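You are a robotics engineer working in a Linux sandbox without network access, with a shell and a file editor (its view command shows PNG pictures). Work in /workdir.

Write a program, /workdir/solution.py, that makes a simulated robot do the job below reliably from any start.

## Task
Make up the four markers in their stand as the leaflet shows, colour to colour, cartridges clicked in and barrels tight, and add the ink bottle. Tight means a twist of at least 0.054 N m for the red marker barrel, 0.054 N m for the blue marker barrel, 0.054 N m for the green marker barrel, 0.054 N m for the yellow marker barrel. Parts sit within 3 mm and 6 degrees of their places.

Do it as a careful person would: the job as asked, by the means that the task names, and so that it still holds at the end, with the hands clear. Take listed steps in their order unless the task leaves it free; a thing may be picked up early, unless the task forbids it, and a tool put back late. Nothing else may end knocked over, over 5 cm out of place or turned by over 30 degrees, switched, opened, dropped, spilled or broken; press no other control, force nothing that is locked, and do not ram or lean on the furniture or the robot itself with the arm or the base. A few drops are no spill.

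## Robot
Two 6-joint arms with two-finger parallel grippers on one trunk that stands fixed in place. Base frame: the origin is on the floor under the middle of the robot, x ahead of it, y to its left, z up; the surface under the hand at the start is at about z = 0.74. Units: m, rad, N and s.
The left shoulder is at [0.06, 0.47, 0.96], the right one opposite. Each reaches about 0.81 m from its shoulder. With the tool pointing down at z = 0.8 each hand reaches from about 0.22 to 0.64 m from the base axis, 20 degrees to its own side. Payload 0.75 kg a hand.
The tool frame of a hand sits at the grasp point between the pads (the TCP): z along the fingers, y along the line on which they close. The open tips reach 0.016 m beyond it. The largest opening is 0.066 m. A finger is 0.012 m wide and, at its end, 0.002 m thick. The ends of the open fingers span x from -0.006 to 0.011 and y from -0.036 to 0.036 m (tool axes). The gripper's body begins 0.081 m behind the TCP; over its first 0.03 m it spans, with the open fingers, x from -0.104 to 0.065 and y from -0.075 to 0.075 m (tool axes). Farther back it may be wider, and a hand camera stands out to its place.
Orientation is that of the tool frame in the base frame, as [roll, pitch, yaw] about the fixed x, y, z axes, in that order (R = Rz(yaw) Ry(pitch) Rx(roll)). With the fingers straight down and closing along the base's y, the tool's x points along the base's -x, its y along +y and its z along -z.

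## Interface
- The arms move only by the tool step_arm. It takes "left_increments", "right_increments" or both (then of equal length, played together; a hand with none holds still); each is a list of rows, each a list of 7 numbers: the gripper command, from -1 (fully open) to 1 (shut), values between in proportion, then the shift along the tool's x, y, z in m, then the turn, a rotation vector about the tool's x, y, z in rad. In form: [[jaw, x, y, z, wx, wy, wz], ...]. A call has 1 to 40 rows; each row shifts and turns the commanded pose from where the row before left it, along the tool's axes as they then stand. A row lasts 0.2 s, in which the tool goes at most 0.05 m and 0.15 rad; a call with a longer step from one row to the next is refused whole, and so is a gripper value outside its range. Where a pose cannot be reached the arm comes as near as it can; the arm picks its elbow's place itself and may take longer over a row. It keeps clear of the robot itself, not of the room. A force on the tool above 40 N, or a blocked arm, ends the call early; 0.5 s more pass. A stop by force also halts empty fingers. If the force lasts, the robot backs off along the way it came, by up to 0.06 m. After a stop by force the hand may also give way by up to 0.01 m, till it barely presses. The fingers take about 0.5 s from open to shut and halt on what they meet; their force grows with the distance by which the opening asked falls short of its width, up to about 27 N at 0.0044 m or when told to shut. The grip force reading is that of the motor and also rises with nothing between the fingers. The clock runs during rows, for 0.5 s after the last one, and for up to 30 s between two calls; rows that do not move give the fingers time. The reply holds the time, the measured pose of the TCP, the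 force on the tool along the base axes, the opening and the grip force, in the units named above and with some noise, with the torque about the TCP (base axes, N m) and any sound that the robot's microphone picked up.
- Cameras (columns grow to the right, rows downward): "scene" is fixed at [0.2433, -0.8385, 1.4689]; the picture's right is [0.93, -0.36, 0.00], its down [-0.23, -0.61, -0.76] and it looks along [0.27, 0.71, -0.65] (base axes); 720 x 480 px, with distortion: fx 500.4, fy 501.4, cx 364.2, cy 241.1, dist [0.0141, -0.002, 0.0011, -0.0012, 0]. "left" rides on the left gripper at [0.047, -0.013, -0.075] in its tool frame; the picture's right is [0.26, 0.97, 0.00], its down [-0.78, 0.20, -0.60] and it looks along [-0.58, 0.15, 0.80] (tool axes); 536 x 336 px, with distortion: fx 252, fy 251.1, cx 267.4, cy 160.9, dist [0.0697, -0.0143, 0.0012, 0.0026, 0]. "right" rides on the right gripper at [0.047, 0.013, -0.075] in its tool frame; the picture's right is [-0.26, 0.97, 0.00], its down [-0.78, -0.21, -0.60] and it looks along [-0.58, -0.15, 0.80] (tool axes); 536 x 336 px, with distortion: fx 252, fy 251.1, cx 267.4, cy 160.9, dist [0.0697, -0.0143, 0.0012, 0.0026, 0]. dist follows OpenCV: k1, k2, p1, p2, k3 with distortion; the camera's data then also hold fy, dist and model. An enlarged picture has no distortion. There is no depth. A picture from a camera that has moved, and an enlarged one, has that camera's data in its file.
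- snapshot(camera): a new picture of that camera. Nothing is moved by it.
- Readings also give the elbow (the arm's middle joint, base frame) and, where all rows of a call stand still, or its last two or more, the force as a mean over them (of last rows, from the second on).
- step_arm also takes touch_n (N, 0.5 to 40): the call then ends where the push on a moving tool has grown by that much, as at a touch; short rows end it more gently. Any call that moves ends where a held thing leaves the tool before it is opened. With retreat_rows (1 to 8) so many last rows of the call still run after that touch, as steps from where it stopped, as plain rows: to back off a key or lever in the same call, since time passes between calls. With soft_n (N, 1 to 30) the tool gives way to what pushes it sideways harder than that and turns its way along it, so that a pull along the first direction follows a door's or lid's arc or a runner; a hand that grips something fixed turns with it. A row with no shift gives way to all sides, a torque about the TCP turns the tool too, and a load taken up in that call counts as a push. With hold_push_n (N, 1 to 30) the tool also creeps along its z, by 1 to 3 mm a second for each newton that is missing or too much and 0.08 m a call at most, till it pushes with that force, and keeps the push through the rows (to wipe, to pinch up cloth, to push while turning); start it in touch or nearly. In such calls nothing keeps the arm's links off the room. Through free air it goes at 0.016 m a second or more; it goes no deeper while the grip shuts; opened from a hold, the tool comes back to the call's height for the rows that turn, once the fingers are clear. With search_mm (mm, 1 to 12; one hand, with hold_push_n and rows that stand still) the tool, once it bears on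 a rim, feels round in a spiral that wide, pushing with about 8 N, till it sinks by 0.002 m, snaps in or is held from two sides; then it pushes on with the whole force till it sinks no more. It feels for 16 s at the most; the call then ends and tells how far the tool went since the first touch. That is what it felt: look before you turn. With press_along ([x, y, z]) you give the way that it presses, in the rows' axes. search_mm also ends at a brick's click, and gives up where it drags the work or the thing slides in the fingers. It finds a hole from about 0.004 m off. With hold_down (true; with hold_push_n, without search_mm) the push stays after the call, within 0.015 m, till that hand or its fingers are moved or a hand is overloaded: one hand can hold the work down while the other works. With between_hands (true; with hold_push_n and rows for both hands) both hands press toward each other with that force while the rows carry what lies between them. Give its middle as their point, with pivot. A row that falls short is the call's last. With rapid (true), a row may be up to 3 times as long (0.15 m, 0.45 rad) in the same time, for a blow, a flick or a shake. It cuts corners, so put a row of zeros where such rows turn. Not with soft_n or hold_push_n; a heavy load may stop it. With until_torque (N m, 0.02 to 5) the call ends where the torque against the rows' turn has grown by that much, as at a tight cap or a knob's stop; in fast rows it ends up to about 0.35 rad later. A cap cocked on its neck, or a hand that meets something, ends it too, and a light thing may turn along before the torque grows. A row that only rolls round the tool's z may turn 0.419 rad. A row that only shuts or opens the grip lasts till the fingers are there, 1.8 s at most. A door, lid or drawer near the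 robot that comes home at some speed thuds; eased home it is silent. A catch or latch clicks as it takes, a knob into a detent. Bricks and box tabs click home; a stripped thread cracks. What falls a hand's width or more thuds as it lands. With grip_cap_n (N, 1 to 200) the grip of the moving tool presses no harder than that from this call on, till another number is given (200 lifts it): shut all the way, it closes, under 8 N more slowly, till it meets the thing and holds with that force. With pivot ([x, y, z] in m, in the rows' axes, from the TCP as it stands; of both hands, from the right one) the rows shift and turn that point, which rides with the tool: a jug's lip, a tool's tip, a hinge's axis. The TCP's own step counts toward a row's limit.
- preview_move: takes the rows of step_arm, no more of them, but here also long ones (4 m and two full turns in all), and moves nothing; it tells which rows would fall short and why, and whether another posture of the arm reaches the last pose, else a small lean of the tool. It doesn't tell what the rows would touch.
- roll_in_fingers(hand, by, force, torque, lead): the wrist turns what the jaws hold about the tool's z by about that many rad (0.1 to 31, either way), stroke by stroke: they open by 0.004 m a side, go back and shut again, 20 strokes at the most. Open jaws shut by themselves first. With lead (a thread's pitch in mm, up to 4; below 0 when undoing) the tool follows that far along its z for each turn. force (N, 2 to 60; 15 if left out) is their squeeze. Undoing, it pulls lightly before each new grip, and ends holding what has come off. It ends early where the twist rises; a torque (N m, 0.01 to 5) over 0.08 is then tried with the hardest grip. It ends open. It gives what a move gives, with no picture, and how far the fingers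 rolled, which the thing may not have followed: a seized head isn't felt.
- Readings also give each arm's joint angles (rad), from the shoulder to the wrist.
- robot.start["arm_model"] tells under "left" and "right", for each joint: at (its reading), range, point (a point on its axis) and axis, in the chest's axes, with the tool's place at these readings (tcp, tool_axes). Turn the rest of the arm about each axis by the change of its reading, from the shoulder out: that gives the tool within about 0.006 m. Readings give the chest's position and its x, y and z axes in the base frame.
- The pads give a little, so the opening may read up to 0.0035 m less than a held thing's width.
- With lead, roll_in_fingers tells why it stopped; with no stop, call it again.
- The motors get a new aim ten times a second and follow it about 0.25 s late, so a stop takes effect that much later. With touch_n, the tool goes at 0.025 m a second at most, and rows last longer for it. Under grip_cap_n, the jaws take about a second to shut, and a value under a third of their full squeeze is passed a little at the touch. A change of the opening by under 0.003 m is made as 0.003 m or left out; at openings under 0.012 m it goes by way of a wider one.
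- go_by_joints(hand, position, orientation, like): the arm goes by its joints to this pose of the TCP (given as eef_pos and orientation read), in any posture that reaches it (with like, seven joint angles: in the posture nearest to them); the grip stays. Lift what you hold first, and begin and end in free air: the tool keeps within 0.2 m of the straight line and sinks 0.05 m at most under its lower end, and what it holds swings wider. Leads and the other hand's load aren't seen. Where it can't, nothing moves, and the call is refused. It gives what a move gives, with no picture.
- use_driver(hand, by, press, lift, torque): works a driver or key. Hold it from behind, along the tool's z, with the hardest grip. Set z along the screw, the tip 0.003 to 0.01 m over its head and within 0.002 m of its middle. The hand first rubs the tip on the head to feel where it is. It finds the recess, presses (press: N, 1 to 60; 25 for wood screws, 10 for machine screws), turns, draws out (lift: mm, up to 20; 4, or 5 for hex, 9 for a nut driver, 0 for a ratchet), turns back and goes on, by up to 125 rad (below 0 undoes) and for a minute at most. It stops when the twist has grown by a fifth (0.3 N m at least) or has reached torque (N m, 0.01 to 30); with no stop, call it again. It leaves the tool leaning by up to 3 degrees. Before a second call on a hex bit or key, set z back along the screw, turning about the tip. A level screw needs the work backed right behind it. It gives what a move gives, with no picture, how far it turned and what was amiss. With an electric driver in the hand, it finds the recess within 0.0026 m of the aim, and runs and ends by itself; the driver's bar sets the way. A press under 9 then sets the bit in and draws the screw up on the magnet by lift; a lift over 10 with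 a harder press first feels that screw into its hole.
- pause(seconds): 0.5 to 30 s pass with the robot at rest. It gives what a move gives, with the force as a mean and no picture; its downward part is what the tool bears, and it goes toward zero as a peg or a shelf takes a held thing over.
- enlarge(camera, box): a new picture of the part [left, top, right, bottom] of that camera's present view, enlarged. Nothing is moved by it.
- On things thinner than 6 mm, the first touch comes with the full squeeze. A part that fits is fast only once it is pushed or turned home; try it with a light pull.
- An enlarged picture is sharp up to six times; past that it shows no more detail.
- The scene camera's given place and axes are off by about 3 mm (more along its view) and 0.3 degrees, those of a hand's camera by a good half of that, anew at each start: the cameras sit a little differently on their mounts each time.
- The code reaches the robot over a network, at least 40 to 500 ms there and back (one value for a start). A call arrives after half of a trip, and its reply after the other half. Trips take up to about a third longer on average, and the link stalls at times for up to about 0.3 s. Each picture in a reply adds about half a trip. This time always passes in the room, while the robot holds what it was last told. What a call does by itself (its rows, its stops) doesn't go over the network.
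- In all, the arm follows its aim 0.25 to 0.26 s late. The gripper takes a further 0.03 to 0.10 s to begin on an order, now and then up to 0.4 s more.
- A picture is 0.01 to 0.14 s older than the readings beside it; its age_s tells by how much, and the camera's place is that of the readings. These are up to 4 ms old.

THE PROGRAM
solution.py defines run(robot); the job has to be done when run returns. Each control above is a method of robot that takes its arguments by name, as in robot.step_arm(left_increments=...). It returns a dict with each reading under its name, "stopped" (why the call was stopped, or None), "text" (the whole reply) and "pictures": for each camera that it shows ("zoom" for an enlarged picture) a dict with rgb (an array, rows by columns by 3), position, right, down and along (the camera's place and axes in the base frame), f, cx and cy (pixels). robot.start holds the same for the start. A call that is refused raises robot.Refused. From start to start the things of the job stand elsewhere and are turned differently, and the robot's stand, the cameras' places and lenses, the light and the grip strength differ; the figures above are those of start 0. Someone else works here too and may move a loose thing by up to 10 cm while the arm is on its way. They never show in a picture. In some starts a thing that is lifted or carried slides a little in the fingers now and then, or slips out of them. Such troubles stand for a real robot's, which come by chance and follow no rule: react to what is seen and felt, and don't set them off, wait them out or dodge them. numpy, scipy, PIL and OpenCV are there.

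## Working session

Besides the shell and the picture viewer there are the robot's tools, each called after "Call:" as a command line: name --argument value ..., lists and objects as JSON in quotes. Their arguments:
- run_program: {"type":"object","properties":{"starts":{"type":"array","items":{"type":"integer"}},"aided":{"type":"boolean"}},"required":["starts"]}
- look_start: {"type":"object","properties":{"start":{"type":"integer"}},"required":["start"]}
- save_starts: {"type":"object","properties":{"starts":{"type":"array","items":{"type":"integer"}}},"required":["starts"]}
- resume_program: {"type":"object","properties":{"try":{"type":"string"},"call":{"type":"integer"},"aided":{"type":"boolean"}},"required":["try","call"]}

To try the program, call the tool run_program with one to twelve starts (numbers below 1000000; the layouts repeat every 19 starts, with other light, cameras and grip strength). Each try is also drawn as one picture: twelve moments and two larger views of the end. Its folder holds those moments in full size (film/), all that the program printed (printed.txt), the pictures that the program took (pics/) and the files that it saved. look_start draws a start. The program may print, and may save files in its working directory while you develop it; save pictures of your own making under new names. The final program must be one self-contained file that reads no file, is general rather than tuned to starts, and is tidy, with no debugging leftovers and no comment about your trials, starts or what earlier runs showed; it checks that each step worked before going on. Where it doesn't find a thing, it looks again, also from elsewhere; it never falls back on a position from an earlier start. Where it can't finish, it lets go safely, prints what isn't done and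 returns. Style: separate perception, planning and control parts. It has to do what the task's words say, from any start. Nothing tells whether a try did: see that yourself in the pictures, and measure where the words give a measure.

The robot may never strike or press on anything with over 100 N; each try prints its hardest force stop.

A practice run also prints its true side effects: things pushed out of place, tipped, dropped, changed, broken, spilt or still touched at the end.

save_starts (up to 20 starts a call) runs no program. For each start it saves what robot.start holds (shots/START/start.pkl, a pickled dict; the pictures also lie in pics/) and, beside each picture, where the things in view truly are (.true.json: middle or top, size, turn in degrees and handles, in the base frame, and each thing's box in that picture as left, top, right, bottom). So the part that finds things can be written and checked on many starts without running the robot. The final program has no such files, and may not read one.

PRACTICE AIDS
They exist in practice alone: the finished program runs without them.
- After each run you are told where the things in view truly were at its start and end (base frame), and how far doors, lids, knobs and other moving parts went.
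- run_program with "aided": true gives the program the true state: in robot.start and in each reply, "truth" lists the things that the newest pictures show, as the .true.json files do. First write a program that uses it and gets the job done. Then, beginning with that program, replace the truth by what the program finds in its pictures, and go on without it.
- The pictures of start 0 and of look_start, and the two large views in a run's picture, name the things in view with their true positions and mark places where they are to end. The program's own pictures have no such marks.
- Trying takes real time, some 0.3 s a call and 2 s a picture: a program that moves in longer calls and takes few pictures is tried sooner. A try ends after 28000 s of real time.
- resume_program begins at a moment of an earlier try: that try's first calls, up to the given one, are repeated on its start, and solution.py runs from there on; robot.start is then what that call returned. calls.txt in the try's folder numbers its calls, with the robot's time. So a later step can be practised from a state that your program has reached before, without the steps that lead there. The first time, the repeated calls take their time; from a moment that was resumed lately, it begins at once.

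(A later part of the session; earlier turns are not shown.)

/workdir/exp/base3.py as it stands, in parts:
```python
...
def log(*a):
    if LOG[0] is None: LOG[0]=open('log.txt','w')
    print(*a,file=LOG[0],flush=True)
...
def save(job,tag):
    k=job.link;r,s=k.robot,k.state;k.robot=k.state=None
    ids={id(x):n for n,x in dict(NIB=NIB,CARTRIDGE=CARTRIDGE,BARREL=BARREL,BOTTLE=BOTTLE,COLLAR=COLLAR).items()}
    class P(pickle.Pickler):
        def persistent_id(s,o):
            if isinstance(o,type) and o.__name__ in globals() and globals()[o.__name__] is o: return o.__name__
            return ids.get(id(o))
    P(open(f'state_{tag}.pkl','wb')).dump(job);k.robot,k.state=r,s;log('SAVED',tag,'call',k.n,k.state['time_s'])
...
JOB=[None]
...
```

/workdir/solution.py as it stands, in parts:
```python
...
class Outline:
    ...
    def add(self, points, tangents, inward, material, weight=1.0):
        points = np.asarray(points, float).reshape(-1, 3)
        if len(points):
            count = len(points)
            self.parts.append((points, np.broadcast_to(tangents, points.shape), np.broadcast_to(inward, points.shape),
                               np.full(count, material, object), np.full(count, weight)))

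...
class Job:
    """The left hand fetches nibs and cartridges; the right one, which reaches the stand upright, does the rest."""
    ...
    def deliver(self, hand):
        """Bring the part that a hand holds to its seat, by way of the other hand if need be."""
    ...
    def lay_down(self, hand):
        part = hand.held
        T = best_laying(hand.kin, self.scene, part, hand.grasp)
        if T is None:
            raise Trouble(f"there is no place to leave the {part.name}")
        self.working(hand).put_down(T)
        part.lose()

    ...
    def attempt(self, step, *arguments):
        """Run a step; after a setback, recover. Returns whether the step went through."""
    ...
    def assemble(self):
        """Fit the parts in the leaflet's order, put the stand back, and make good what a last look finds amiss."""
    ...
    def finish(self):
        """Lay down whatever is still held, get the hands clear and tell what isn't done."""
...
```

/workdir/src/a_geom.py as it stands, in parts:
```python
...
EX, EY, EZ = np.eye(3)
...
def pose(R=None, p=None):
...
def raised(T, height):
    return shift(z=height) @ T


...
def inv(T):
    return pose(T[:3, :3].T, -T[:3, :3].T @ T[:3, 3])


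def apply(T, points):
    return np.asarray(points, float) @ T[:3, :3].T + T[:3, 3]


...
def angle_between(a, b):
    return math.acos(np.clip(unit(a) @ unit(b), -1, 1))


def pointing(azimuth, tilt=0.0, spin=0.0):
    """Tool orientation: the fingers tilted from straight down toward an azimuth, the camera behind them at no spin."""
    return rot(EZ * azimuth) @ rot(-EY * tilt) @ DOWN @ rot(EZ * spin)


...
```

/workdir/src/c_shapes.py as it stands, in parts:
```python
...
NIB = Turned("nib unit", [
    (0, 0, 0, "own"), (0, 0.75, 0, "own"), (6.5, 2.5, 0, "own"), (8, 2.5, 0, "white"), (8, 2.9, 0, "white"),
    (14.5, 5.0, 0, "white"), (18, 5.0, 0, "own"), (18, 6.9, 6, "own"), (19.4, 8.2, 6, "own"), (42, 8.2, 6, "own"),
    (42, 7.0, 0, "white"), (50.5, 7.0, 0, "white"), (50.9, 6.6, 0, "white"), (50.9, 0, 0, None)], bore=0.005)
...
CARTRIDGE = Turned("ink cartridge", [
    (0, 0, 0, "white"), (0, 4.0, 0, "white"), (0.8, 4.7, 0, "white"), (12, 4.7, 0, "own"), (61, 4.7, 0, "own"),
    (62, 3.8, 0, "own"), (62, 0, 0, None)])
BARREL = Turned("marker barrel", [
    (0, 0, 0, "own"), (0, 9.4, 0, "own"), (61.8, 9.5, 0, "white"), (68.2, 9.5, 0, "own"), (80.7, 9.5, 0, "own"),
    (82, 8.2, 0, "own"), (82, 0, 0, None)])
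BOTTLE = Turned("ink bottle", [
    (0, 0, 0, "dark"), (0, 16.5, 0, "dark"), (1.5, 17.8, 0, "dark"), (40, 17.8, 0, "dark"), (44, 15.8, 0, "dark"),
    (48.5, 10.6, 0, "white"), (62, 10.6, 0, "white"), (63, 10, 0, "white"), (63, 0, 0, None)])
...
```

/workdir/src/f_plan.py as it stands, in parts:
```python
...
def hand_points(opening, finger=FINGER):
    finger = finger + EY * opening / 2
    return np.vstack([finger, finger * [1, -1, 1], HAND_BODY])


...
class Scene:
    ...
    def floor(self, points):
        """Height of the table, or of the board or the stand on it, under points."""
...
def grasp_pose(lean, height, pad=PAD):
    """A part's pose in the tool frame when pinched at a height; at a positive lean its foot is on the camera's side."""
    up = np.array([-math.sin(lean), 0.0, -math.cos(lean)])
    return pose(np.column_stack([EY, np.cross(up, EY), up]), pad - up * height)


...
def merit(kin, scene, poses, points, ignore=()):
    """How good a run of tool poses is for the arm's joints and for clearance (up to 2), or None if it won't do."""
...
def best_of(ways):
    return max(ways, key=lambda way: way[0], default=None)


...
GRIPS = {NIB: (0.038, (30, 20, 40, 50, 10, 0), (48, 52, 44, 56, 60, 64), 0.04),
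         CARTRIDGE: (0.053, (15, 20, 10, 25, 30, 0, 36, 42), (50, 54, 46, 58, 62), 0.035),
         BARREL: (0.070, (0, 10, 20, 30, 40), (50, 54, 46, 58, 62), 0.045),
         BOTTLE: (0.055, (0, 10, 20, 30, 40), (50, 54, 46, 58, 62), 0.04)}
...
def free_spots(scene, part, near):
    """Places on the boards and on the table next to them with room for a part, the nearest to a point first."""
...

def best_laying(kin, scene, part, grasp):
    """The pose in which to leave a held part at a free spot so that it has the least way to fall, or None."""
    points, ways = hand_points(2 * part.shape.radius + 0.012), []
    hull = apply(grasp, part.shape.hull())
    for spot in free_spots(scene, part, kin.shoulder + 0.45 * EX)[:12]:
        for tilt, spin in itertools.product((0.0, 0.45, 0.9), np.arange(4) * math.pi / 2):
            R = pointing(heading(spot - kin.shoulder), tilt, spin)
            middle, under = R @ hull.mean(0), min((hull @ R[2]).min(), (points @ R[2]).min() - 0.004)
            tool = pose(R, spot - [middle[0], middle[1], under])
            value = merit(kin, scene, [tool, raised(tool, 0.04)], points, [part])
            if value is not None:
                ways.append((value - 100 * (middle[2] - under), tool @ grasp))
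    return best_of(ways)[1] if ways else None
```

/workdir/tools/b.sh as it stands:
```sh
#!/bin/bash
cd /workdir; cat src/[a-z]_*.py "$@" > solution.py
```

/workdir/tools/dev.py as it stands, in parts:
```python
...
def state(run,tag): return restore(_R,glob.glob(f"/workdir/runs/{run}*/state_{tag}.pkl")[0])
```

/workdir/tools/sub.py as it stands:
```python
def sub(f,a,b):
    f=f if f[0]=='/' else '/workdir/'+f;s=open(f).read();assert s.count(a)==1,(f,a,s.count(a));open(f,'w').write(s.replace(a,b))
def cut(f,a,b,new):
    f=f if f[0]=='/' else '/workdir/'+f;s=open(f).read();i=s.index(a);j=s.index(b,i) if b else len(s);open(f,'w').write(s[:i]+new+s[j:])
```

```bash
cd /workdir && python3 - <<'E'
exec(open('/workdir/tools/sub.py').read())
cut('src/f_plan.py','def best_laying',None,'''def best_laying(kin, scene, part, grasp):
    """The pose in which to leave a held part at a free spot so that it has the least way to fall, or None."""
    points, hull = hand_points(2 * part.shape.radius + 0.012), apply(grasp, part.shape.hull())
    spots, attitudes = free_spots(scene, part, kin.shoulder + 0.42 * EX)[:8], []
    for tilt, spin in itertools.product(np.arange(7) * 0.15, np.arange(8) * math.pi / 4):
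        up = pointing(0.0, tilt, spin)[2]
        under = min((hull @ up).min(), (points @ up).min() - 0.004)
        attitudes.append((hull.mean(0) @ up - under, under, tilt, spin))
    for _, under, tilt, spin in sorted(attitudes):
        ways = []
        for spot, azimuth in itertools.product(spots, np.arange(12) * math.pi / 6):
            R = pointing(azimuth, tilt, spin)
            tool = pose(R, spot - [*(R @ hull.mean(0))[:2], under])
            value = merit(kin, scene, [tool, raised(tool, 0.04)], points, [part])
            if value is not None and value > 1.0:
                ways.append((value, tool @ grasp))
        if ways:
            return best_of(ways)[1]
    return None
''')
E
cat > tools/t36.py <<'E'
exec(open('/workdir/tools/dev.py').read())
import time
for run in ['051_start51','051_start55','053_start66']:
    job=state(run,'survey');sc=job.scene
    for shape,leans in ((CARTRIDGE,(0,15,30)),(NIB,(30,)),(BARREL,(0,20)),(BOTTLE,(0,20))):
        part=[p for p in sc.parts.values() if p.shape is shape][0]
        for lean in leans:
            for kin in job.arms:
                g=grasp_pose(math.radians(lean),GRIPS[shape][0]);t=time.time()
                T=best_laying(kin,sc,part,g)
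                if T is None: print(run,part.name,lean,None);continue
                mid=apply(T,EZ*shape.length/2)
                print(run,part.name,lean,'L' if kin.shoulder[1]>0 else 'R',mid.round(3),'h',round((mid[2]-sc.floor(mid))*1000),'tilt',round(math.degrees(angle_between(T[:3,2],EZ))),'tooltilt',round(math.degrees(angle_between((T@inv(g))[:3,2],-EZ))),round(time.time()-t,1))
E
python3 tools/t36.py
```

```text
051_start51 red ink cartridge 0 L [0.465 0.45  0.763] h 23 tilt 52 tooltilt 52 0.3
051_start51 red ink cartridge 0 R [ 0.503 -0.499  0.771] h 23 tilt 52 tooltilt 52 0.2
051_start51 red ink cartridge 15 L [0.466 0.452 0.758] h 18 tilt 63 tooltilt 52 0.3
051_start51 red ink cartridge 15 R [ 0.503 -0.499  0.766] h 18 tilt 63 tooltilt 52 0.2
051_start51 red ink cartridge 30 L [0.465 0.45  0.754] h 14 tilt 73 tooltilt 43 0.3
051_start51 red ink cartridge 30 R [ 0.503 -0.499  0.762] h 14 tilt 73 tooltilt 43 0.2
051_start51 red nib unit 30 L [0.464 0.449 0.751] h 11 tilt 73 tooltilt 43 0.3
051_start51 red nib unit 30 R [ 0.474 -0.498  0.759] h 11 tilt 73 tooltilt 43 0.2
051_start51 red marker barrel 0 L [0.463 0.445 0.773] h 33 tilt 52 tooltilt 52 0.2
051_start51 red marker barrel 0 R [ 0.479 -0.411  0.781] h 33 tilt 52 tooltilt 52 0.1
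051_start51 red marker barrel 20 L [0.474 0.455 0.764] h 24 tilt 72 tooltilt 52 0.2
051_start51 red marker barrel 20 R [ 0.507 -0.459  0.772] h 24 tilt 72 tooltilt 52 0.2
051_start51 ink bottle 0 L [0.467 0.451 0.772] h 31 tilt 0 tooltilt 0 0.2
051_start51 ink bottle 0 R [ 0.474 -0.495  0.78 ] h 31 tilt 0 tooltilt 0 0.2
051_start51 ink bottle 20 L [0.469 0.452 0.767] h 27 tilt 72 tooltilt 52 0.3
051_start51 ink bottle 20 R [ 0.477 -0.493  0.775] h 27 tilt 72 tooltilt 52 0.2
051_start55 red ink cartridge 0 L [0.482 0.531 0.763] h 23 tilt 52 tooltilt 52 0.3
051_start55 red ink cartridge 0 R [ 0.466 -0.46   0.763] h 23 tilt 52 tooltilt 52 0.3
051_start55 red ink cartridge 15 L [0.482 0.531 0.758] h 18 tilt 63 tooltilt 52 0.3
051_start55 red ink cartridge 15 R [ 0.466 -0.46   0.758] h 18 tilt 63 tooltilt 52 0.3
051_start55 red ink cartridge 30 L [0.482 0.531 0.754] h 14 tilt 73 tooltilt 43 0.3
051_start55 red ink cartridge 30 R [ 0.465 -0.46   0.754] h 14 tilt 73 tooltilt 43 0.3
051_start55 red nib unit 30 L [0.482 0.533 0.751] h 11 tilt 73 tooltilt 43 0.3
051_start55 red nib unit 30 R [ 0.464 -0.461  0.751] h 11 tilt 73 tooltilt 43 0.3
051_start55 red marker barrel 0 L [0.482 0.523 0.773] h 33 tilt 52 tooltilt 52 0.2
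051_start55 red marker barrel 0 R [ 0.464 -0.465  0.773] h 33 tilt 52 tooltilt 52 0.2
051_start55 red marker barrel 20 L [0.482 0.521 0.764] h 24 tilt 72 tooltilt 52 0.2
051_start55 red marker barrel 20 R [ 0.474 -0.455  0.764] h 24 tilt 72 tooltilt 52 0.2
051_start55 ink bottle 0 L [0.482 0.529 0.772] h 31 tilt 0 tooltilt 0 0.2
051_start55 ink bottle 0 R [ 0.467 -0.459  0.772] h 31 tilt 0 tooltilt 0 0.2
051_start55 ink bottle 20 L [0.482 0.526 0.767] h 27 tilt 72 tooltilt 52 0.3
051_start55 ink bottle 20 R [ 0.47  -0.457  0.767] h 27 tilt 72 tooltilt 52 0.2
053_start66 red ink cartridge 0 L [0.482 0.47  0.763] h 23 tilt 52 tooltilt 52 0.3
053_start66 red ink cartridge 0 R [ 0.497 -0.471  0.771] h 23 tilt 52 tooltilt 52 0.2
053_start66 red ink cartridge 15 L [0.483 0.473 0.758] h 18 tilt 63 tooltilt 52 0.2
053_start66 red ink cartridge 15 R [ 0.498 -0.472  0.766] h 18 tilt 63 tooltilt 52 0.3
053_start66 red ink cartridge 30 L [0.483 0.473 0.754] h 14 tilt 73 tooltilt 43 0.3
053_start66 red ink cartridge 30 R [ 0.497 -0.472  0.762] h 14 tilt 73 tooltilt 43 0.3
053_start66 red nib unit 30 L [0.483 0.474 0.751] h 11 tilt 73 tooltilt 43 0.3
053_start66 red nib unit 30 R [ 0.497 -0.473  0.759] h 11 tilt 73 tooltilt 43 0.3
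053_start66 red marker barrel 0 L [0.483 0.464 0.773] h 33 tilt 52 tooltilt 52 0.2
053_start66 red marker barrel 0 R [ 0.461 -0.45   0.781] h 33 tilt 52 tooltilt 52 0.2
053_start66 red marker barrel 20 L [0.483 0.463 0.764] h 24 tilt 72 tooltilt 52 0.2
053_start66 red marker barrel 20 R [ 0.473 -0.467  0.772] h 24 tilt 72 tooltilt 52 0.2
053_start66 ink bottle 0 L [0.483 0.471 0.772] h 31 tilt 0 tooltilt 0 0.2
053_start66 ink bottle 0 R [ 0.498 -0.47   0.78 ] h 31 tilt 0 tooltilt 0 0.2
053_start66 ink bottle 20 L [0.483 0.468 0.767] h 27 tilt 72 tooltilt 52 0.2
053_start66 ink bottle 20 R [ 0.5   -0.468  0.775] h 27 tilt 72 tooltilt 52 0.3
```

```bash
cd /workdir && python3 - <<'E'
exec(open('/workdir/tools/sub.py').read())
sub('src/f_plan.py','''"""The pose in which to leave a held part at a free spot so that it has the least way to fall, or None."""''','''"""The pose in which to leave a held part at a free spot, the bottle upright and any other part low, or None."""''')
sub('src/f_plan.py','''        attitudes.append((hull.mean(0) @ up - under, under, tilt, spin))
''','''        fault = angle_between(grasp[:3, 2], up) if part.shape is BOTTLE else hull.mean(0) @ up - under
        attitudes.append((fault, under, tilt, spin))
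''')
E
python3 tools/t36.py | grep bottle | head -4
cat > exp/g5.py <<'E'
def run(robot):
    """Full job; the first part of each kind is laid down once on purpose."""
    job=JOB[0]=Job(robot);laid=set();deliver=job.deliver
    def once(hand):
        if hand.held.shape not in laid:
            laid.add(hand.held.shape);job.current=hand.held;log('LAY',hand.held.name);job.lay_down(hand)
        else: deliver(hand)
    job.deliver=once
    if any(job.attempt(job.prepare) for _ in range(3)):
        save(job,'survey');job.assemble()
    job.finish()
    print('cpu',round(time.process_time()))
E
tools/b.sh exp/base3.py exp/g5.py && python3 -c "import ast;ast.parse(open('solution.py').read())"
```

```text
051_start51 ink bottle 0 L [0.467 0.451 0.772] h 31 tilt 0 tooltilt 0 0.2
051_start51 ink bottle 0 R [ 0.474 -0.495  0.78 ] h 31 tilt 0 tooltilt 0 0.2
051_start51 ink bottle 20 L [0.466 0.451 0.772] h 32 tilt 3 tooltilt 17 0.2
051_start51 ink bottle 20 R [ 0.474 -0.495  0.78 ] h 32 tilt 3 tooltilt 17 0.2
```

Call:
run_program --starts '[71,74,75]'

```text
start 71: the program crashed; ended at 134 s after 61 calls; force stops 0; side effects: none; picture: runs/056_start71/film.png
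truly, at the start (base frame, m): marker stand middle [0.453, 0.041, 0.76], turned -16.0 degrees; red nib unit middle [0.358, 0.374, 0.756], turned -39.0 degrees; blue nib unit middle [0.321, 0.383, 0.756], turned 95.0 degrees; green nib unit middle [0.264, 0.354, 0.756], turned -171.0 degrees; yellow nib unit middle [0.297, 0.304, 0.756], turned 53.0 degrees; ink bottle middle [0.297, -0.4, 0.779], turned 144.0 degrees; red ink cartridge middle [0.464, 0.318, 0.779], turned -82.0 degrees; red marker barrel middle [0.403, -0.34, 0.789], turned -90.0 degrees; blue ink cartridge middle [0.449, 0.433, 0.779], turned -82.0 degrees; blue marker barrel middle [0.403, -0.25, 0.789], turned -90.0 degrees; green ink cartridge middle [0.472, 0.26, 0.779], turned -82.0 degrees; green marker barrel middle [0.318, -0.249, 0.789], turned -90.0 degrees; yellow ink cartridge middle [0.457, 0.375, 0.779], turned -82.0 degrees; yellow marker barrel middle [0.318, -0.339, 0.789], turned -90.0 degrees; parts board middle [0.406, 0.341, 0.753], turned -82.0 degrees; marker set leaflet middle [0.732, 0.019, 0.873], turned -85.0 degrees
truly, at the end (base frame, m): marker stand middle [0.453, 0.041, 0.76], turned -16.0 degrees; red nib unit middle [0.358, 0.374, 0.756], turned -39.0 degrees; blue nib unit middle [0.321, 0.383, 0.756], turned 95.0 degrees; green nib unit middle [0.264, 0.354, 0.756], turned -171.0 degrees; yellow nib unit middle [0.297, 0.304, 0.756], turned 53.0 degrees; ink bottle middle [0.297, -0.4, 0.779], turned 144.0 degrees; red ink cartridge middle [0.464, 0.318, 0.779], turned -82.0 degrees; red marker barrel middle [0.403, -0.34, 0.789], turned -90.0 degrees; blue ink cartridge middle [0.449, 0.433, 0.779], turned -82.0 degrees; blue marker barrel middle [0.403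, -0.25, 0.789], turned -90.0 degrees; green ink cartridge middle [0.472, 0.26, 0.779], turned -82.0 degrees; yellow ink cartridge middle [0.457, 0.375, 0.779], turned -82.0 degrees; yellow marker barrel middle [0.318, -0.339, 0.789], turned -90.0 degrees; parts board middle [0.406, 0.341, 0.753], turned -82.0 degrees; parts board middle [0.418, -0.32, 0.752], turned -90.0 degrees; marker set leaflet middle [0.732, 0.019, 0.873], turned -85.0 degrees
Traceback (most recent call last):
  File "solution.py", line 3070, in run
    save(job,'survey');job.assemble()
    ~~~~^^^^^^^^^^^^^^
  File "solution.py", line 3032, in save
    P(open(f'state_{tag}.pkl','wb')).dump(job);k.robot,k.state=r,s;log('SAVED',tag,'call',k.n,k.state['time_s'])
    ~~~~~~~~~~~~~~~~~~~~~~~~~~~~~~~~~~~~~^^^^^
AttributeError: Can't get local object 'run.<locals>.once'

start 74: the program crashed; ended at 158 s after 61 calls; force stops 0; side effects: none; picture: runs/056_start74/film.png
truly, at the start (base frame, m): marker stand middle [0.506, 0.02, 0.76], turned 2.0 degrees; red nib unit middle [0.426, 0.266, 0.756], turned -164.0 degrees; blue nib unit middle [0.434, 0.327, 0.756], turned -118.0 degrees; green nib unit middle [0.357, 0.445, 0.756], turned -47.0 degrees; yellow nib unit middle [0.502, 0.39, 0.756], turned -37.0 degrees; ink bottle middle [0.44, -0.251, 0.779], turned -5.0 degrees; red ink cartridge middle [0.564, 0.318, 0.779], turned -91.0 degrees; red marker barrel middle [0.507, -0.297, 0.789], turned -88.0 degrees; blue ink cartridge middle [0.565, 0.434, 0.779], turned -91.0 degrees; blue marker barrel middle [0.504, -0.207, 0.789], turned -88.0 degrees; green ink cartridge middle [0.563, 0.26, 0.779], turned -91.0 degrees; green marker barrel middle [0.419,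 -0.209, 0.789], turned -88.0 degrees; yellow ink cartridge middle [0.564, 0.376, 0.779], turned -91.0 degrees; yellow marker barrel middle [0.422, -0.299, 0.789], turned -88.0 degrees; parts board middle [0.509, 0.349, 0.753], turned -91.0 degrees; parts board middle [0.521, -0.276, 0.752], turned -88.0 degrees
truly, at the end (base frame, m): marker stand middle [0.506, 0.02, 0.76], turned 2.0 degrees; red nib unit middle [0.426, 0.266, 0.756], turned -164.0 degrees; blue nib unit middle [0.434, 0.327, 0.756], turned -118.0 degrees; green nib unit middle [0.357, 0.445, 0.756], turned -47.0 degrees; yellow nib unit middle [0.502, 0.39, 0.756], turned -37.0 degrees; ink bottle middle [0.44, -0.251, 0.779], turned -5.0 degrees; red ink cartridge middle [0.564, 0.318, 0.779], turned -91.0 degrees; red marker barrel middle [0.507, -0.297, 0.789], turned -88.0 degrees; blue ink cartridge middle [0.565, 0.434, 0.779], turned -91.0 degrees; blue marker barrel middle [0.504, -0.207, 0.789], turned -88.0 degrees; green ink cartridge middle [0.563, 0.26, 0.779], turned -91.0 degrees; green marker barrel middle [0.419, -0.209, 0.789], turned -88.0 degrees; yellow ink cartridge middle [0.564, 0.376, 0.779], turned -91.0 degrees; yellow marker barrel middle [0.422, -0.299, 0.789], turned -88.0 degrees; parts board middle [0.509, 0.349, 0.753], turned -91.0 degrees; marker set leaflet middle [0.851, 0.063, 0.873], turned -98.0 degrees
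Traceback (most recent call last):
  File "solution.py", line 3070, in run
    save(job,'survey');job.assemble()
    ~~~~^^^^^^^^^^^^^^
  File "solution.py", line 3032, in save
    P(open(f'state_{tag}.pkl','wb')).dump(job);k.robot,k.state=r,s;log('SAVED',tag,'call',k.n,k.state['time_s'])
    ~~~~~~~~~~~~~~~~~~~~~~~~~~~~~~~~~~~~~^^^^^
AttributeError: Can't get local object 'run.<locals>.once'

start 75: the program crashed; ended at 170 s after 68 calls; force stops 0; side effects: none; picture: runs/056_start75/film.png
truly, at the start (base frame, m): marker stand middle [0.514, -0.019, 0.76], turned 73.0 degrees; red nib unit middle [0.339, 0.241, 0.756], turned -110.0 degrees; blue nib unit middle [0.39, 0.371, 0.756], turned 65.0 degrees; green nib unit middle [0.337, 0.277, 0.756], turned 33.0 degrees; yellow nib unit middle [0.335, 0.347, 0.756], turned 28.0 degrees; ink bottle middle [0.332, -0.442, 0.779], turned 45.0 degrees; red ink cartridge middle [0.464, 0.259, 0.779], turned -91.0 degrees; red marker barrel middle [0.381, -0.371, 0.789], turned -100.0 degrees; blue ink cartridge middle [0.465, 0.375, 0.779], turned -91.0 degrees; blue marker barrel middle [0.396, -0.283, 0.789], turned -100.0 degrees; green ink cartridge middle [0.463, 0.201, 0.779], turned -91.0 degrees; green marker barrel middle [0.312, -0.269, 0.789], turned -100.0 degrees; yellow ink cartridge middle [0.464, 0.317, 0.779], turned -91.0 degrees; yellow marker barrel middle [0.297, -0.357, 0.789], turned -100.0 degrees; parts board middle [0.409, 0.291, 0.753], turned -91.0 degrees; parts board middle [0.399, -0.354, 0.752], turned -100.0 degrees
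truly, at the end (base frame, m): marker stand middle [0.514, -0.019, 0.76], turned 73.0 degrees; red nib unit middle [0.339, 0.241, 0.756], turned -110.0 degrees; blue nib unit middle [0.39, 0.371, 0.756], turned 65.0 degrees; green nib unit middle [0.337, 0.277, 0.756], turned 33.0 degrees; yellow nib unit middle [0.335, 0.347, 0.756], turned 28.0 degrees; ink bottle middle [0.332, -0.442, 0.779], turned 45.0 degrees; red ink cartridge middle [0.464, 0.259, 0.779], turned -91.0 degrees; red marker barrel middle [0.381, -0.371, 0.789], turned -100.0 degrees; blue ink cartridge middle [0.465, 0.375, 0.779], turned -91.0 degrees; blue marker barrel middle [0.396, -0.283, 0.789], turned -100.0 degrees; green ink cartridge middle [0.463, 0.201, 0.779], turned -91.0 degrees; green marker barrel middle [0.312, -0.269, 0.789], turned -100.0 degrees; yellow ink cartridge middle [0.464, 0.317, 0.779], turned -91.0 degrees; yellow marker barrel middle [0.297, -0.357, 0.789], turned -100.0 degrees; parts board middle [0.409, 0.291, 0.753], turned -91.0 degrees; parts board middle [0.399, -0.354, 0.752], turned -100.0 degrees
Traceback (most recent call last):
  File "solution.py", line 3070, in run
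    save(job,'survey');job.assemble()
    ~~~~^^^^^^^^^^^^^^
  File "solution.py", line 3032, in save
    P(open(f'state_{tag}.pkl','wb')).dump(job);k.robot,k.state=r,s;log('SAVED',tag,'call',k.n,k.state['time_s'])
    ~~~~~~~~~~~~~~~~~~~~~~~~~~~~~~~~~~~~~^^^^^
AttributeError: Can't get local object 'run.<locals>.once'
```

```bash
cd /workdir && cat > exp/g5.py <<'E'
_deliver=Job.deliver;_laid=set()
def _once(job,hand):
    if hand.held.shape not in _laid:
        _laid.add(hand.held.shape);job.current=hand.held;log('LAY',hand.held.name);job.lay_down(hand)
    else: _deliver(job,hand)
Job.deliver=_once
def run(robot):
    job=JOB[0]=Job(robot)
    if any(job.attempt(job.prepare) for _ in range(3)):
        save(job,'survey');job.assemble()
    job.finish()
    print('cpu',round(time.process_time()))
E
tools/b.sh exp/base3.py exp/g5.py && python3 -c "import ast;ast.parse(open('solution.py').read())"
```

```text
(no output)
```

Call:
run_program --starts '[71,74,75]'

```text
start 71: the program ran to its end; ended at 2124 s after 1310 calls; force stops 0; side effects: none; picture: runs/057_start71/film.png
truly, at the start (base frame, m): marker stand middle [0.453, 0.041, 0.76], turned -16.0 degrees; red nib unit middle [0.358, 0.374, 0.756], turned -39.0 degrees; blue nib unit middle [0.321, 0.383, 0.756], turned 95.0 degrees; green nib unit middle [0.264, 0.354, 0.756], turned -171.0 degrees; yellow nib unit middle [0.297, 0.304, 0.756], turned 53.0 degrees; ink bottle middle [0.297, -0.4, 0.779], turned 144.0 degrees; red ink cartridge middle [0.464, 0.318, 0.779], turned -82.0 degrees; red marker barrel middle [0.403, -0.34, 0.789], turned -90.0 degrees; blue ink cartridge middle [0.449, 0.433, 0.779], turned -82.0 degrees; blue marker barrel middle [0.403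, -0.25, 0.789], turned -90.0 degrees; green ink cartridge middle [0.472, 0.26, 0.779], turned -82.0 degrees; green marker barrel middle [0.318, -0.249, 0.789], turned -90.0 degrees; yellow ink cartridge middle [0.457, 0.375, 0.779], turned -82.0 degrees; yellow marker barrel middle [0.318, -0.339, 0.789], turned -90.0 degrees; parts board middle [0.406, 0.341, 0.753], turned -82.0 degrees; marker set leaflet middle [0.732, 0.019, 0.873], turned -85.0 degrees
truly, at the end (base frame, m): marker stand middle [0.453, 0.035, 0.76], turned 6.0 degrees; red nib unit middle [0.35, 0.023, 0.775], turned 6.0 degrees; blue nib unit middle [0.402, 0.029, 0.775], turned -54.0 degrees; green nib unit middle [0.453, 0.034, 0.775], turned 6.0 degrees; yellow nib unit middle [0.505, 0.04, 0.775], turned 6.0 degrees; ink bottle middle [0.558, 0.045, 0.8], turned -14.0 degrees; red marker barrel middle [0.35, 0.023, 0.833], turned 162.0 degrees; blue marker barrel middle [0.402, 0.029, 0.833], turned -107.0 degrees; green marker barrel middle [0.453, 0.034, 0.833], turned -127.0 degrees; yellow marker barrel middle [0.505, 0.04, 0.833], turned 5.0 degrees; parts board middle [0.416, 0.349, 0.753], turned -85.0 degrees; parts board middle [0.417, -0.32, 0.752], turned -90.0 degrees
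setback: the red ink cartridge isn't in the fingers
   at call 415
setback: the left arm was stopped on its way
   at call 623
all parts are fitted
cpu 125

start 74: the program ran to its end; ended at 2987 s after 1590 calls; force stops 0; side effects: none; picture: runs/057_start74/film.png
truly, at the start (base frame, m): marker stand middle [0.506, 0.02, 0.76], turned 2.0 degrees; red nib unit middle [0.426, 0.266, 0.756], turned -164.0 degrees; blue nib unit middle [0.434, 0.327, 0.756], turned -118.0 degrees; green nib unit middle [0.357, 0.445, 0.756], turned -47.0 degrees; yellow nib unit middle [0.502, 0.39, 0.756], turned -37.0 degrees; ink bottle middle [0.44, -0.251, 0.779], turned -5.0 degrees; red ink cartridge middle [0.564, 0.318, 0.779], turned -91.0 degrees; red marker barrel middle [0.507, -0.297, 0.789], turned -88.0 degrees; blue ink cartridge middle [0.565, 0.434, 0.779], turned -91.0 degrees; blue marker barrel middle [0.504, -0.207, 0.789], turned -88.0 degrees; green ink cartridge middle [0.563, 0.26, 0.779], turned -91.0 degrees; green marker barrel middle [0.419, -0.209, 0.789], turned -88.0 degrees; yellow ink cartridge middle [0.564, 0.376, 0.779], turned -91.0 degrees; yellow marker barrel middle [0.422, -0.299, 0.789], turned -88.0 degrees; parts board middle [0.509, 0.349, 0.753], turned -91.0 degrees; parts board middle [0.521, -0.276, 0.752], turned -88.0 degrees
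truly, at the end (base frame, m): marker stand middle [0.491, 0.032, 0.76], turned 19.0 degrees; red nib unit middle [0.393, -0.003, 0.775], turned 79.0 degrees; blue nib unit middle [0.442, 0.015, 0.775], turned 139.0 degrees; green nib unit middle [0.491, 0.032, 0.775], turned 140.0 degrees; yellow nib unit middle [0.54, 0.049, 0.775], turned -161.0 degrees; ink bottle middle [0.591, 0.067, 0.8], turned -153.0 degrees; red marker barrel middle [0.393, -0.003, 0.833], turned -85.0 degrees; blue marker barrel middle [0.442, 0.015, 0.833], turned 114.0 degrees; green marker barrel middle [0.491, 0.032, 0.833], turned -19.0 degrees; yellow marker barrel middle [0.54, 0.049, 0.833], turned 49.0 degrees; parts board middle [0.509, 0.349, 0.753], turned -91.0 degrees; parts board middle [0.52, -0.276, 0.752], turned -88.0 degrees
setback: the blue nib unit didn't go in
   at call 442
setback: there is no way to take the red ink cartridge
   at call 739
all parts are fitted
cpu 133

start 75: the program ran to its end; ended at 2486 s after 1451 calls; force stops 0; side effects: none; picture: runs/057_start75/film.png
truly, at the start (base frame, m): marker stand middle [0.514, -0.019, 0.76], turned 73.0 degrees; red nib unit middle [0.339, 0.241, 0.756], turned -110.0 degrees; blue nib unit middle [0.39, 0.371, 0.756], turned 65.0 degrees; green nib unit middle [0.337, 0.277, 0.756], turned 33.0 degrees; yellow nib unit middle [0.335, 0.347, 0.756], turned 28.0 degrees; ink bottle middle [0.332, -0.442, 0.779], turned 45.0 degrees; red ink cartridge middle [0.464, 0.259, 0.779], turned -91.0 degrees; red marker barrel middle [0.381, -0.371, 0.789], turned -100.0 degrees; blue ink cartridge middle [0.465, 0.375, 0.779], turned -91.0 degrees; blue marker barrel middle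 [0.396, -0.283, 0.789], turned -100.0 degrees; green ink cartridge middle [0.463, 0.201, 0.779], turned -91.0 degrees; green marker barrel middle [0.312, -0.269, 0.789], turned -100.0 degrees; yellow ink cartridge middle [0.464, 0.317, 0.779], turned -91.0 degrees; yellow marker barrel middle [0.297, -0.357, 0.789], turned -100.0 degrees; parts board middle [0.409, 0.291, 0.753], turned -91.0 degrees; parts board middle [0.399, -0.354, 0.752], turned -100.0 degrees
truly, at the end (base frame, m): marker stand middle [0.521, -0.011, 0.76], turned 62.0 degrees; red nib unit middle [0.473, -0.104, 0.775], turned 63.0 degrees; blue nib unit middle [0.497, -0.058, 0.775], turned 63.0 degrees; green nib unit middle [0.521, -0.012, 0.775], turned 62.0 degrees; yellow nib unit middle [0.545, 0.035, 0.775], turned 62.0 degrees; ink bottle middle [0.57, 0.082, 0.8], turned -89.0 degrees; red ink cartridge middle [0.473, -0.104, 0.823], turned -87.0 degrees; red marker barrel middle [0.473, -0.104, 0.833], turned -81.0 degrees; blue ink cartridge middle [0.497, -0.058, 0.823], turned -87.0 degrees; blue marker barrel middle [0.497, -0.058, 0.833], turned -142.0 degrees; green ink cartridge middle [0.521, -0.012, 0.823], turned 20.0 degrees; green marker barrel middle [0.521, -0.012, 0.833], turned -83.0 degrees; yellow ink cartridge middle [0.545, 0.035, 0.823], turned -50.0 degrees; yellow marker barrel middle [0.545, 0.035, 0.833], turned -7.0 degrees; parts board middle [0.402, -0.354, 0.752], turned -99.0 degrees; parts board middle [0.407, 0.29, 0.753], turned -91.0 degrees
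setback: the red marker barrel didn't go in
   at call 1191
all parts are fitted
cpu 132
```

```bash
cd /workdir && cat tools/l.sh; for r in 71 74 75; do echo == $r; grep -n "LAY\|TROUBLE" runs/057_start$r/log.txt | cut -c1-200; done; W=190 tools/l.sh 057_start71 385 420
```

```text
#!/bin/bash
# l.sh run from to : log lines with call numbers in a range
f=$(ls -d /workdir/runs/$1* | head -1)/log.txt
grep -v "it has an f\| said \|since the first touch\|SAVED" $f | awk -v a=${2:-0} -v b=${3:-99999} '{n=($1=="TROUBLE"||$1=="!"||$1=="?")?$2:$1; if(n>=a&&n<=b) print}' | sed 's/  */ /g; s/, /,/g' | cut -c1-${W:-170}
== 71
28:LAY blue nib unit
112:LAY red ink cartridge
120:TROUBLE 415 trouble Trouble("the red ink cartridge isn't in the fingers") ['advance', 'fetch', 'check_held']
197:TROUBLE 623 trouble Trouble('the left arm was stopped on its way') ['advance', '_once', 'deliver', 'insert', 'approach_seat', 'view_stand', 'go', 'swing']
232:LAY red marker barrel
391:LAY ink bottle
== 74
38:LAY green nib unit
114:TROUBLE 442 trouble Trouble("the blue nib unit didn't go in") ['advance', '_once', 'deliver', 'insert']
153:LAY red ink cartridge
216:TROUBLE 739 trouble Trouble('there is no way to take the red ink cartridge') ['advance', 'fetch']
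267:LAY red marker barrel
450:LAY ink bottle
== 75
33:LAY green nib unit
128:LAY green ink cartridge
220:LAY red marker barrel
369:TROUBLE 1191 trouble Trouble("the red marker barrel didn't go in") ['advance', '_once', 'deliver', 'insert']
408:LAY ink bottle
 398 board [0.4105 0.3392 0.1267] [0.4102 0.3397 0.1247]
 402 stock red ink cartridge 0.7 [0.516 0.446 0.751] lying None
 405 inspect v79 ([8.8,0.0,-7.0,-0.1,-0.3,-0.0],0.94,107) 
405 pick red ink cartridge L merit 2.2 tilt 20 open 25 629.5
 413 take l [-0.1,0.5,0.6] lag [0,15,16,-7,-12,3] w 0.0259
 414 shut l [0.7,0.7,0.5] lag [0,15,16,-4,-9,0] w 0.0
 415 lifted l [0.7,-0.8,0.3] lag [-1,-19,-4,1,4,-8] w 0.0
TROUBLE 415 trouble Trouble("the red ink cartridge isn't in the fingers") ['advance','fetch','check_held']
```

```bash
cd /workdir && W=190 tools/l.sh 057_start71 600 640; echo; W=190 tools/l.sh 057_start75 1090 1260
```

```text
 600 push 14 r [0.4,-0.8,-2.9] lag [0,48,23,-3,1,1] w 0.0081
 ! 601 heard snap
 601 push 18 r [0.3,-1.0,-3.7] lag [0,57,26,-6,1,-1] w 0.0084
604 done yellow ink cartridge 913.1 cpu 82
 608 inspect v109 ([0.7,-3.1,77.1,0.2,178.8,2.6],0.92,104) 
 611 inspect v110 ([1.4,-0.6,5.1,1.3,-0.2,0.0],0.94,106) 
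611 pick red ink cartridge L merit 0.2 tilt 40 open 25 931.7
 619 take l [1.0,0.3,0.8] lag [0,17,-1,3,-3,-2] w 0.0251
 620 shut l [1.5,0.5,0.8] lag [0,17,0,3,-2,-3] w 0.0124
 621 lifted l [-1.9,0.4,-4.7] lag [-1,-25,5,-6,12,7] w 0.0124
 622 held v111 ([-1.1,-10.6,1.0,-4.1,1.2,0.0],0.96,106) 
 ! 623 stopped in row 6 (left hand) the held thing left the tool; the commanded pose is now the measured one
TROUBLE 623 trouble Trouble('the left arm was stopped on its way') ['advance','_once','deliver','insert','approach_seat','view_stand','go','swing']
 631 locate v112 ([0.4,-0.5,1.1,2.6,-0.1,-0.1],0.98,318) ('',array([ 0.4381,-0.1099,0.0688]))
 637 board [0.4193 0.3466 0.0761] [0.4102 0.3397 0.1247]

 1091 probe r [1.5,1.1,63.8] lag [0,31,10,12,-7,5] w 0.018
 1093 held v165 ([0.2,-0.2,0.0,-0.2,-0.2,-0.0],0.85,76) 
 1095 stand v166 ([0.0,0.0,0.0,0.0,0.0,0.0],0.0,0) 
 1105 probe r [2.1,0.9,60.8] lag [-1,31,11,20,-16,14] w 0.018
 1107 held v167 ([-0.1,-0.0,0.0,-0.0,0.1,0.0],0.85,76) 
 1109 stand v168 ([0.0,0.0,0.0,0.0,0.0,0.0],0.0,0) 
 1121 probe r [2.0,1.6,61.2] lag [2,33,14,24,-12,8] w 0.018
 1123 held v169 ([-0.1,-0.0,0.0,0.0,0.2,-0.0],0.85,76) 
 1125 stand v170 ([0.0,0.0,0.0,0.0,0.0,0.0],0.0,0) 
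 1135 probe r [1.8,1.1,61.2] lag [3,31,14,22,-11,11] w 0.018
 1137 held v171 ([0.1,-0.1,0.0,-0.2,-0.1,-0.0],0.87,77) 
 1139 stand v172 ([0.0,0.0,0.0,0.0,0.0,0.0],0.0,0) 
 1148 probe r [1.9,1.5,61.1] lag [1,28,13,23,-10,5] w 0.018
 1150 held v173 ([0.1,-0.3,0.0,-0.2,-0.1,-0.0],0.84,75) 
 1152 stand v174 ([0.0,0.0,0.0,0.0,0.0,0.0],0.0,0) 
 1162 probe r [2.1,1.2,61.4] lag [1,35,10,23,-5,11] w 0.018
 1164 held v175 ([-0.0,0.2,0.0,0.1,0.1,-0.0],0.85,76) 
 1166 stand v176 ([0.0,0.0,0.0,0.0,0.0,0.0],0.0,0) 
 1176 probe r [1.7,1.1,61.1] lag [-1,34,9,23,-14,6] w 0.018
 1178 held v177 ([0.1,-0.0,0.0,-0.0,-0.1,-0.0],0.85,76) 
 1180 stand v178 ([0.0,0.0,0.0,0.0,0.0,0.0],0.0,0) 
 1190 probe r [1.8,1.1,60.8] lag [3,32,10,24,-12,8] w 0.018
TROUBLE 1191 trouble Trouble("the red marker barrel didn't go in") ['advance','_once','deliver','insert']
 1196 locate v179 None ('',None)
 1198 locate v180 None ('',None)
 1200 locate v181 None ('',None)
 1202 locate v182 ([1.6,0.5,-3.8,1.7,-0.1,0.3],0.86,166) ('',array([ 0.372 ,-0.0512,1.5919]))
 1204 stand v183 ([0.0,-1.3,-1.0,0.1,0.0,-0.2],0.87,133) 
 1206 held v184 ([-0.5,-9.2,0.2,-6.6,0.4,0.0],0.91,85) 
 1208 stand v185 ([0.0,0.0,0.0,0.0,0.0,0.0],0.0,0) 
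 1220 probe r [0.7,1.2,53.7] lag [-1,17,4,0,0,-3] w 0.018
 1230 neck r [0.6,0.1,5.5] lag [-4,19,4,-17,2,17] w 0.018
 1235 stand v186 ([0.7,0.3,-1.4,0.2,0.1,-0.2],0.92,176) 
 1236 seat v187 ([-0.2,-1.7,4.0,-0.3,-0.4,-0.0],0.9,135) 
 1239 stand v188 ([-1.9,1.9,-1.5,0.1,-0.2,0.5],0.98,284) 
 1247 above r [-0.5,0.3,-1.4] lag [-1,16,3,6,2,-6] w 0.031
 1251 rolled r [0.8,0.4,-3.6] lag [2,20,6,5,6,10] w 0.0178
 1251 twist 0.066 
 1260 rolled r [0.6,-0.1,-2.1] lag [0,21,4,5,6,0] w 0.018
 1260 twist 0.014 
```

```bash
cd /workdir && W=190 tools/l.sh 057_start75 1000 1093; cat tools/mm.py; sed -n '/^def find_held/,/^def find_offered/p' src/d_find.py
```

```text
 1002 stand v157 ([-0.5,1.5,-1.0,0.2,-0.5,0.1],0.97,226) 
 1011 above r [0.2,-0.8,-3.6] lag [2,22,-5,-3,1,2] w 0.0308
 1015 rolled r [1.1,1.2,-5.5] lag [1,24,10,3,4,6] w 0.0178
 1015 twist 0.066 
 1023 rolled r [1.3,0.7,-4.9] lag [2,24,6,3,8,5] w 0.0178
 1023 twist 0.048 
 1031 rolled r [0.9,0.7,-3.4] lag [3,24,9,2,6,2] w 0.0183
 1031 twist 0.039 
 ! 1039 stopped in row 28 (right hand) the torque grew by the amount asked; the commanded pose is now the measured one
 1039 rolled r [-2.1,-0.2,-1.0] lag [-1,29,6,0,0,-1] w 0.0178
 1039 twist 0.062 
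 1040 twist 0.111 
 1041 twist 0.121 
 1042 twist 0.133 
 1043 twist 0.13 
 1044 twist 0.195 
 1045 twist 0.195 
 1046 twist 0.187 
 1047 twist 0.226 
 1048 twist 0.236 
 1050 screwed 3 True
 1054 stand v158 ([0.3,-0.4,-1.2,-0.0,-0.0,-0.2],0.95,175) 
 1055 seat v159 ([0.0,-0.8,-0.5,-0.2,-0.1,0.0],0.81,121) 
1055 done yellow marker barrel 1884.1 cpu 111
 1058 inspect v160 ([-1.4,-0.9,1.5,-0.0,0.3,-0.0],0.99,150) 
1058 pick red marker barrel R merit -0.21 tilt 29 open 35 1896.1
 1070 take r [3.0,0.3,4.6] lag [1,37,-2,-8,-4,11] w 0.0341
 1072 shut r [4.5,0.9,5.1] lag [-1,-1,4,-2,0,4] w 0.018
 1073 lifted r [0.7,0.1,1.4] lag [-2,-15,-6,-4,5,4] w 0.018
 1074 held v161 ([-5.2,1.4,-5.2,1.1,1.8,-0.0],0.94,84) 
 1076 stand v162 ([-1.7,-0.1,-1.0,-0.0,-0.1,-0.2],0.94,83) 
 1078 held v163 ([0.0,-0.2,0.0,-0.1,-0.1,-0.0],0.87,77) 
 1080 stand v164 ([0.0,0.0,0.0,0.0,0.0,0.0],0.0,0) 
 1091 probe r [1.5,1.1,63.8] lag [0,31,10,12,-7,5] w 0.018
 1093 held v165 ([0.2,-0.2,0.0,-0.2,-0.2,-0.0],0.85,76) 
exec(open('/workdir/tools/dev.py').read())
ims=[]
for a in sys.argv[1:]:
    r,ns=a.split(':')
    for n in ns.split(','):
        v=getview(glob.glob(f'/workdir/runs/{r}/view_{int(n):03d}_*.pkl')[0])
        K={k.kind:k for k in(NIB,CARTRIDGE,BARREL,BOTTLE)}.get(v.x.get('kind'));T=v.x.get('T')
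        im=u8(v) if T is None or os.environ.get('RAW') else draw(v,(lambda e:K.outline(e,v.x['colour'])) if K else stand_outline,T)
        im=cv2.resize(im,(536,336),interpolation=cv2.INTER_AREA);cv2.putText(im,f'{r[4:]} {n} {v.tag}',(4,14),0,.5,(255,0,255),1);ims.append(im)
mont(ims,'v/a.png',min(3,len(ims)),float(os.environ.get('SC',.8)))
def find_held(view, shape, colour, grasp, nudged=False):
    """The best fit of a part that the fingers should hold in a given grasp, though it may have slid or rolled.

    A cartridge that was `nudged` at its foot swivels between the pads, which looks much like sliding.
    """
    eye, expected, hinge = view.frame[:3, 3], view.tool @ grasp, grasp[1, :3]
    swivel = np.concatenate([np.cross(apply(inv(grasp), PAD), hinge), hinge])
    spread, play = ((0.0005, 0.0005, 0.01), 0.1) if nudged and shape is CARTRIDGE else ((0.002, 0.002, 0.04), 0.0)
    fits = [refit_part(view, shape, colour, expected, spread, 0.003, (-1, 1), play * swivel)]
    usual = fits[0].tried
    if merit_of(fits[0], usual) < 0.68:
        guesses = []
        for lean in (0.0, -0.12, 0.12, -0.25, 0.25, -0.4, 0.4):
            T = view.tool @ pose(p=PAD) @ pose(rot(EY * lean)) @ pose(p=-PAD) @ grasp
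            normal = unit(np.cross(T[:3, 2], view.tool[:3, 1]))
            normal = normal * np.sign(normal @ (eye - T[:3, 3]))
            for along in (-0.006, 0.0, 0.006):
                moved = T @ shift(z=along)
                guesses.append((slide_outline(view, shape.outline(apply(inv(moved), eye), colour), moved, 0.009, normal),
                                0.1 * abs(lean)))
        guesses.sort(key=lambda guess: guess[1] - guess[0][0])
        rolls = np.radians([0, 15, 30, -15] if shape is NIB else [0])
        others = [fit_part([view], shape, colour, turned(T, roll), (0.003, 0.003, 0.1), 0.003, (-1, 1))
                  for T in [expected] + [guess[0][1] for guess in guesses[:5]] for roll in rolls]
        others.sort(key=lambda fit: -merit_of(fit, usual))
        fits += [refit_part(view, shape, colour, fit.T, (0.003, 0.003, 0.1), 0.003, (-1, 1)) for fit in others[:2]]
    for fit in fits:
        between = abs(apply(inv(view.tool) @ fit.T, EZ * shape.length / 2)[1])
        beside = norm(apply(inv(fit.T) @ view.tool, PAD)[:2])
        slid = max(norm(apply(fit.T, end) - apply(expected, end)) for end in (0 * EZ, shape.length * EZ))
        unlikely = max(0.0, between - 0.002) + max(0.0, beside - 0.006) + 0.5 * max(0.0, slid - 0.01)
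        fit.score = merit_of(fit, usual) - 50 * unlikely - 4 * slid
    best = max(fits, key=lambda fit: fit.score)
    roll = heading((inv(expected) @ best.T)[:3, 0])
    best.T = turned(best.T, (wrap(roll, math.pi / 3) if shape is NIB else 0.0) - roll)
    return best


def find_offered(view, shape, colour, T):
```

```bash
cd /workdir && SC=1 python3 tools/mm.py 057_start75:161,163,164,177,184,185
```

```text
(no output)
```

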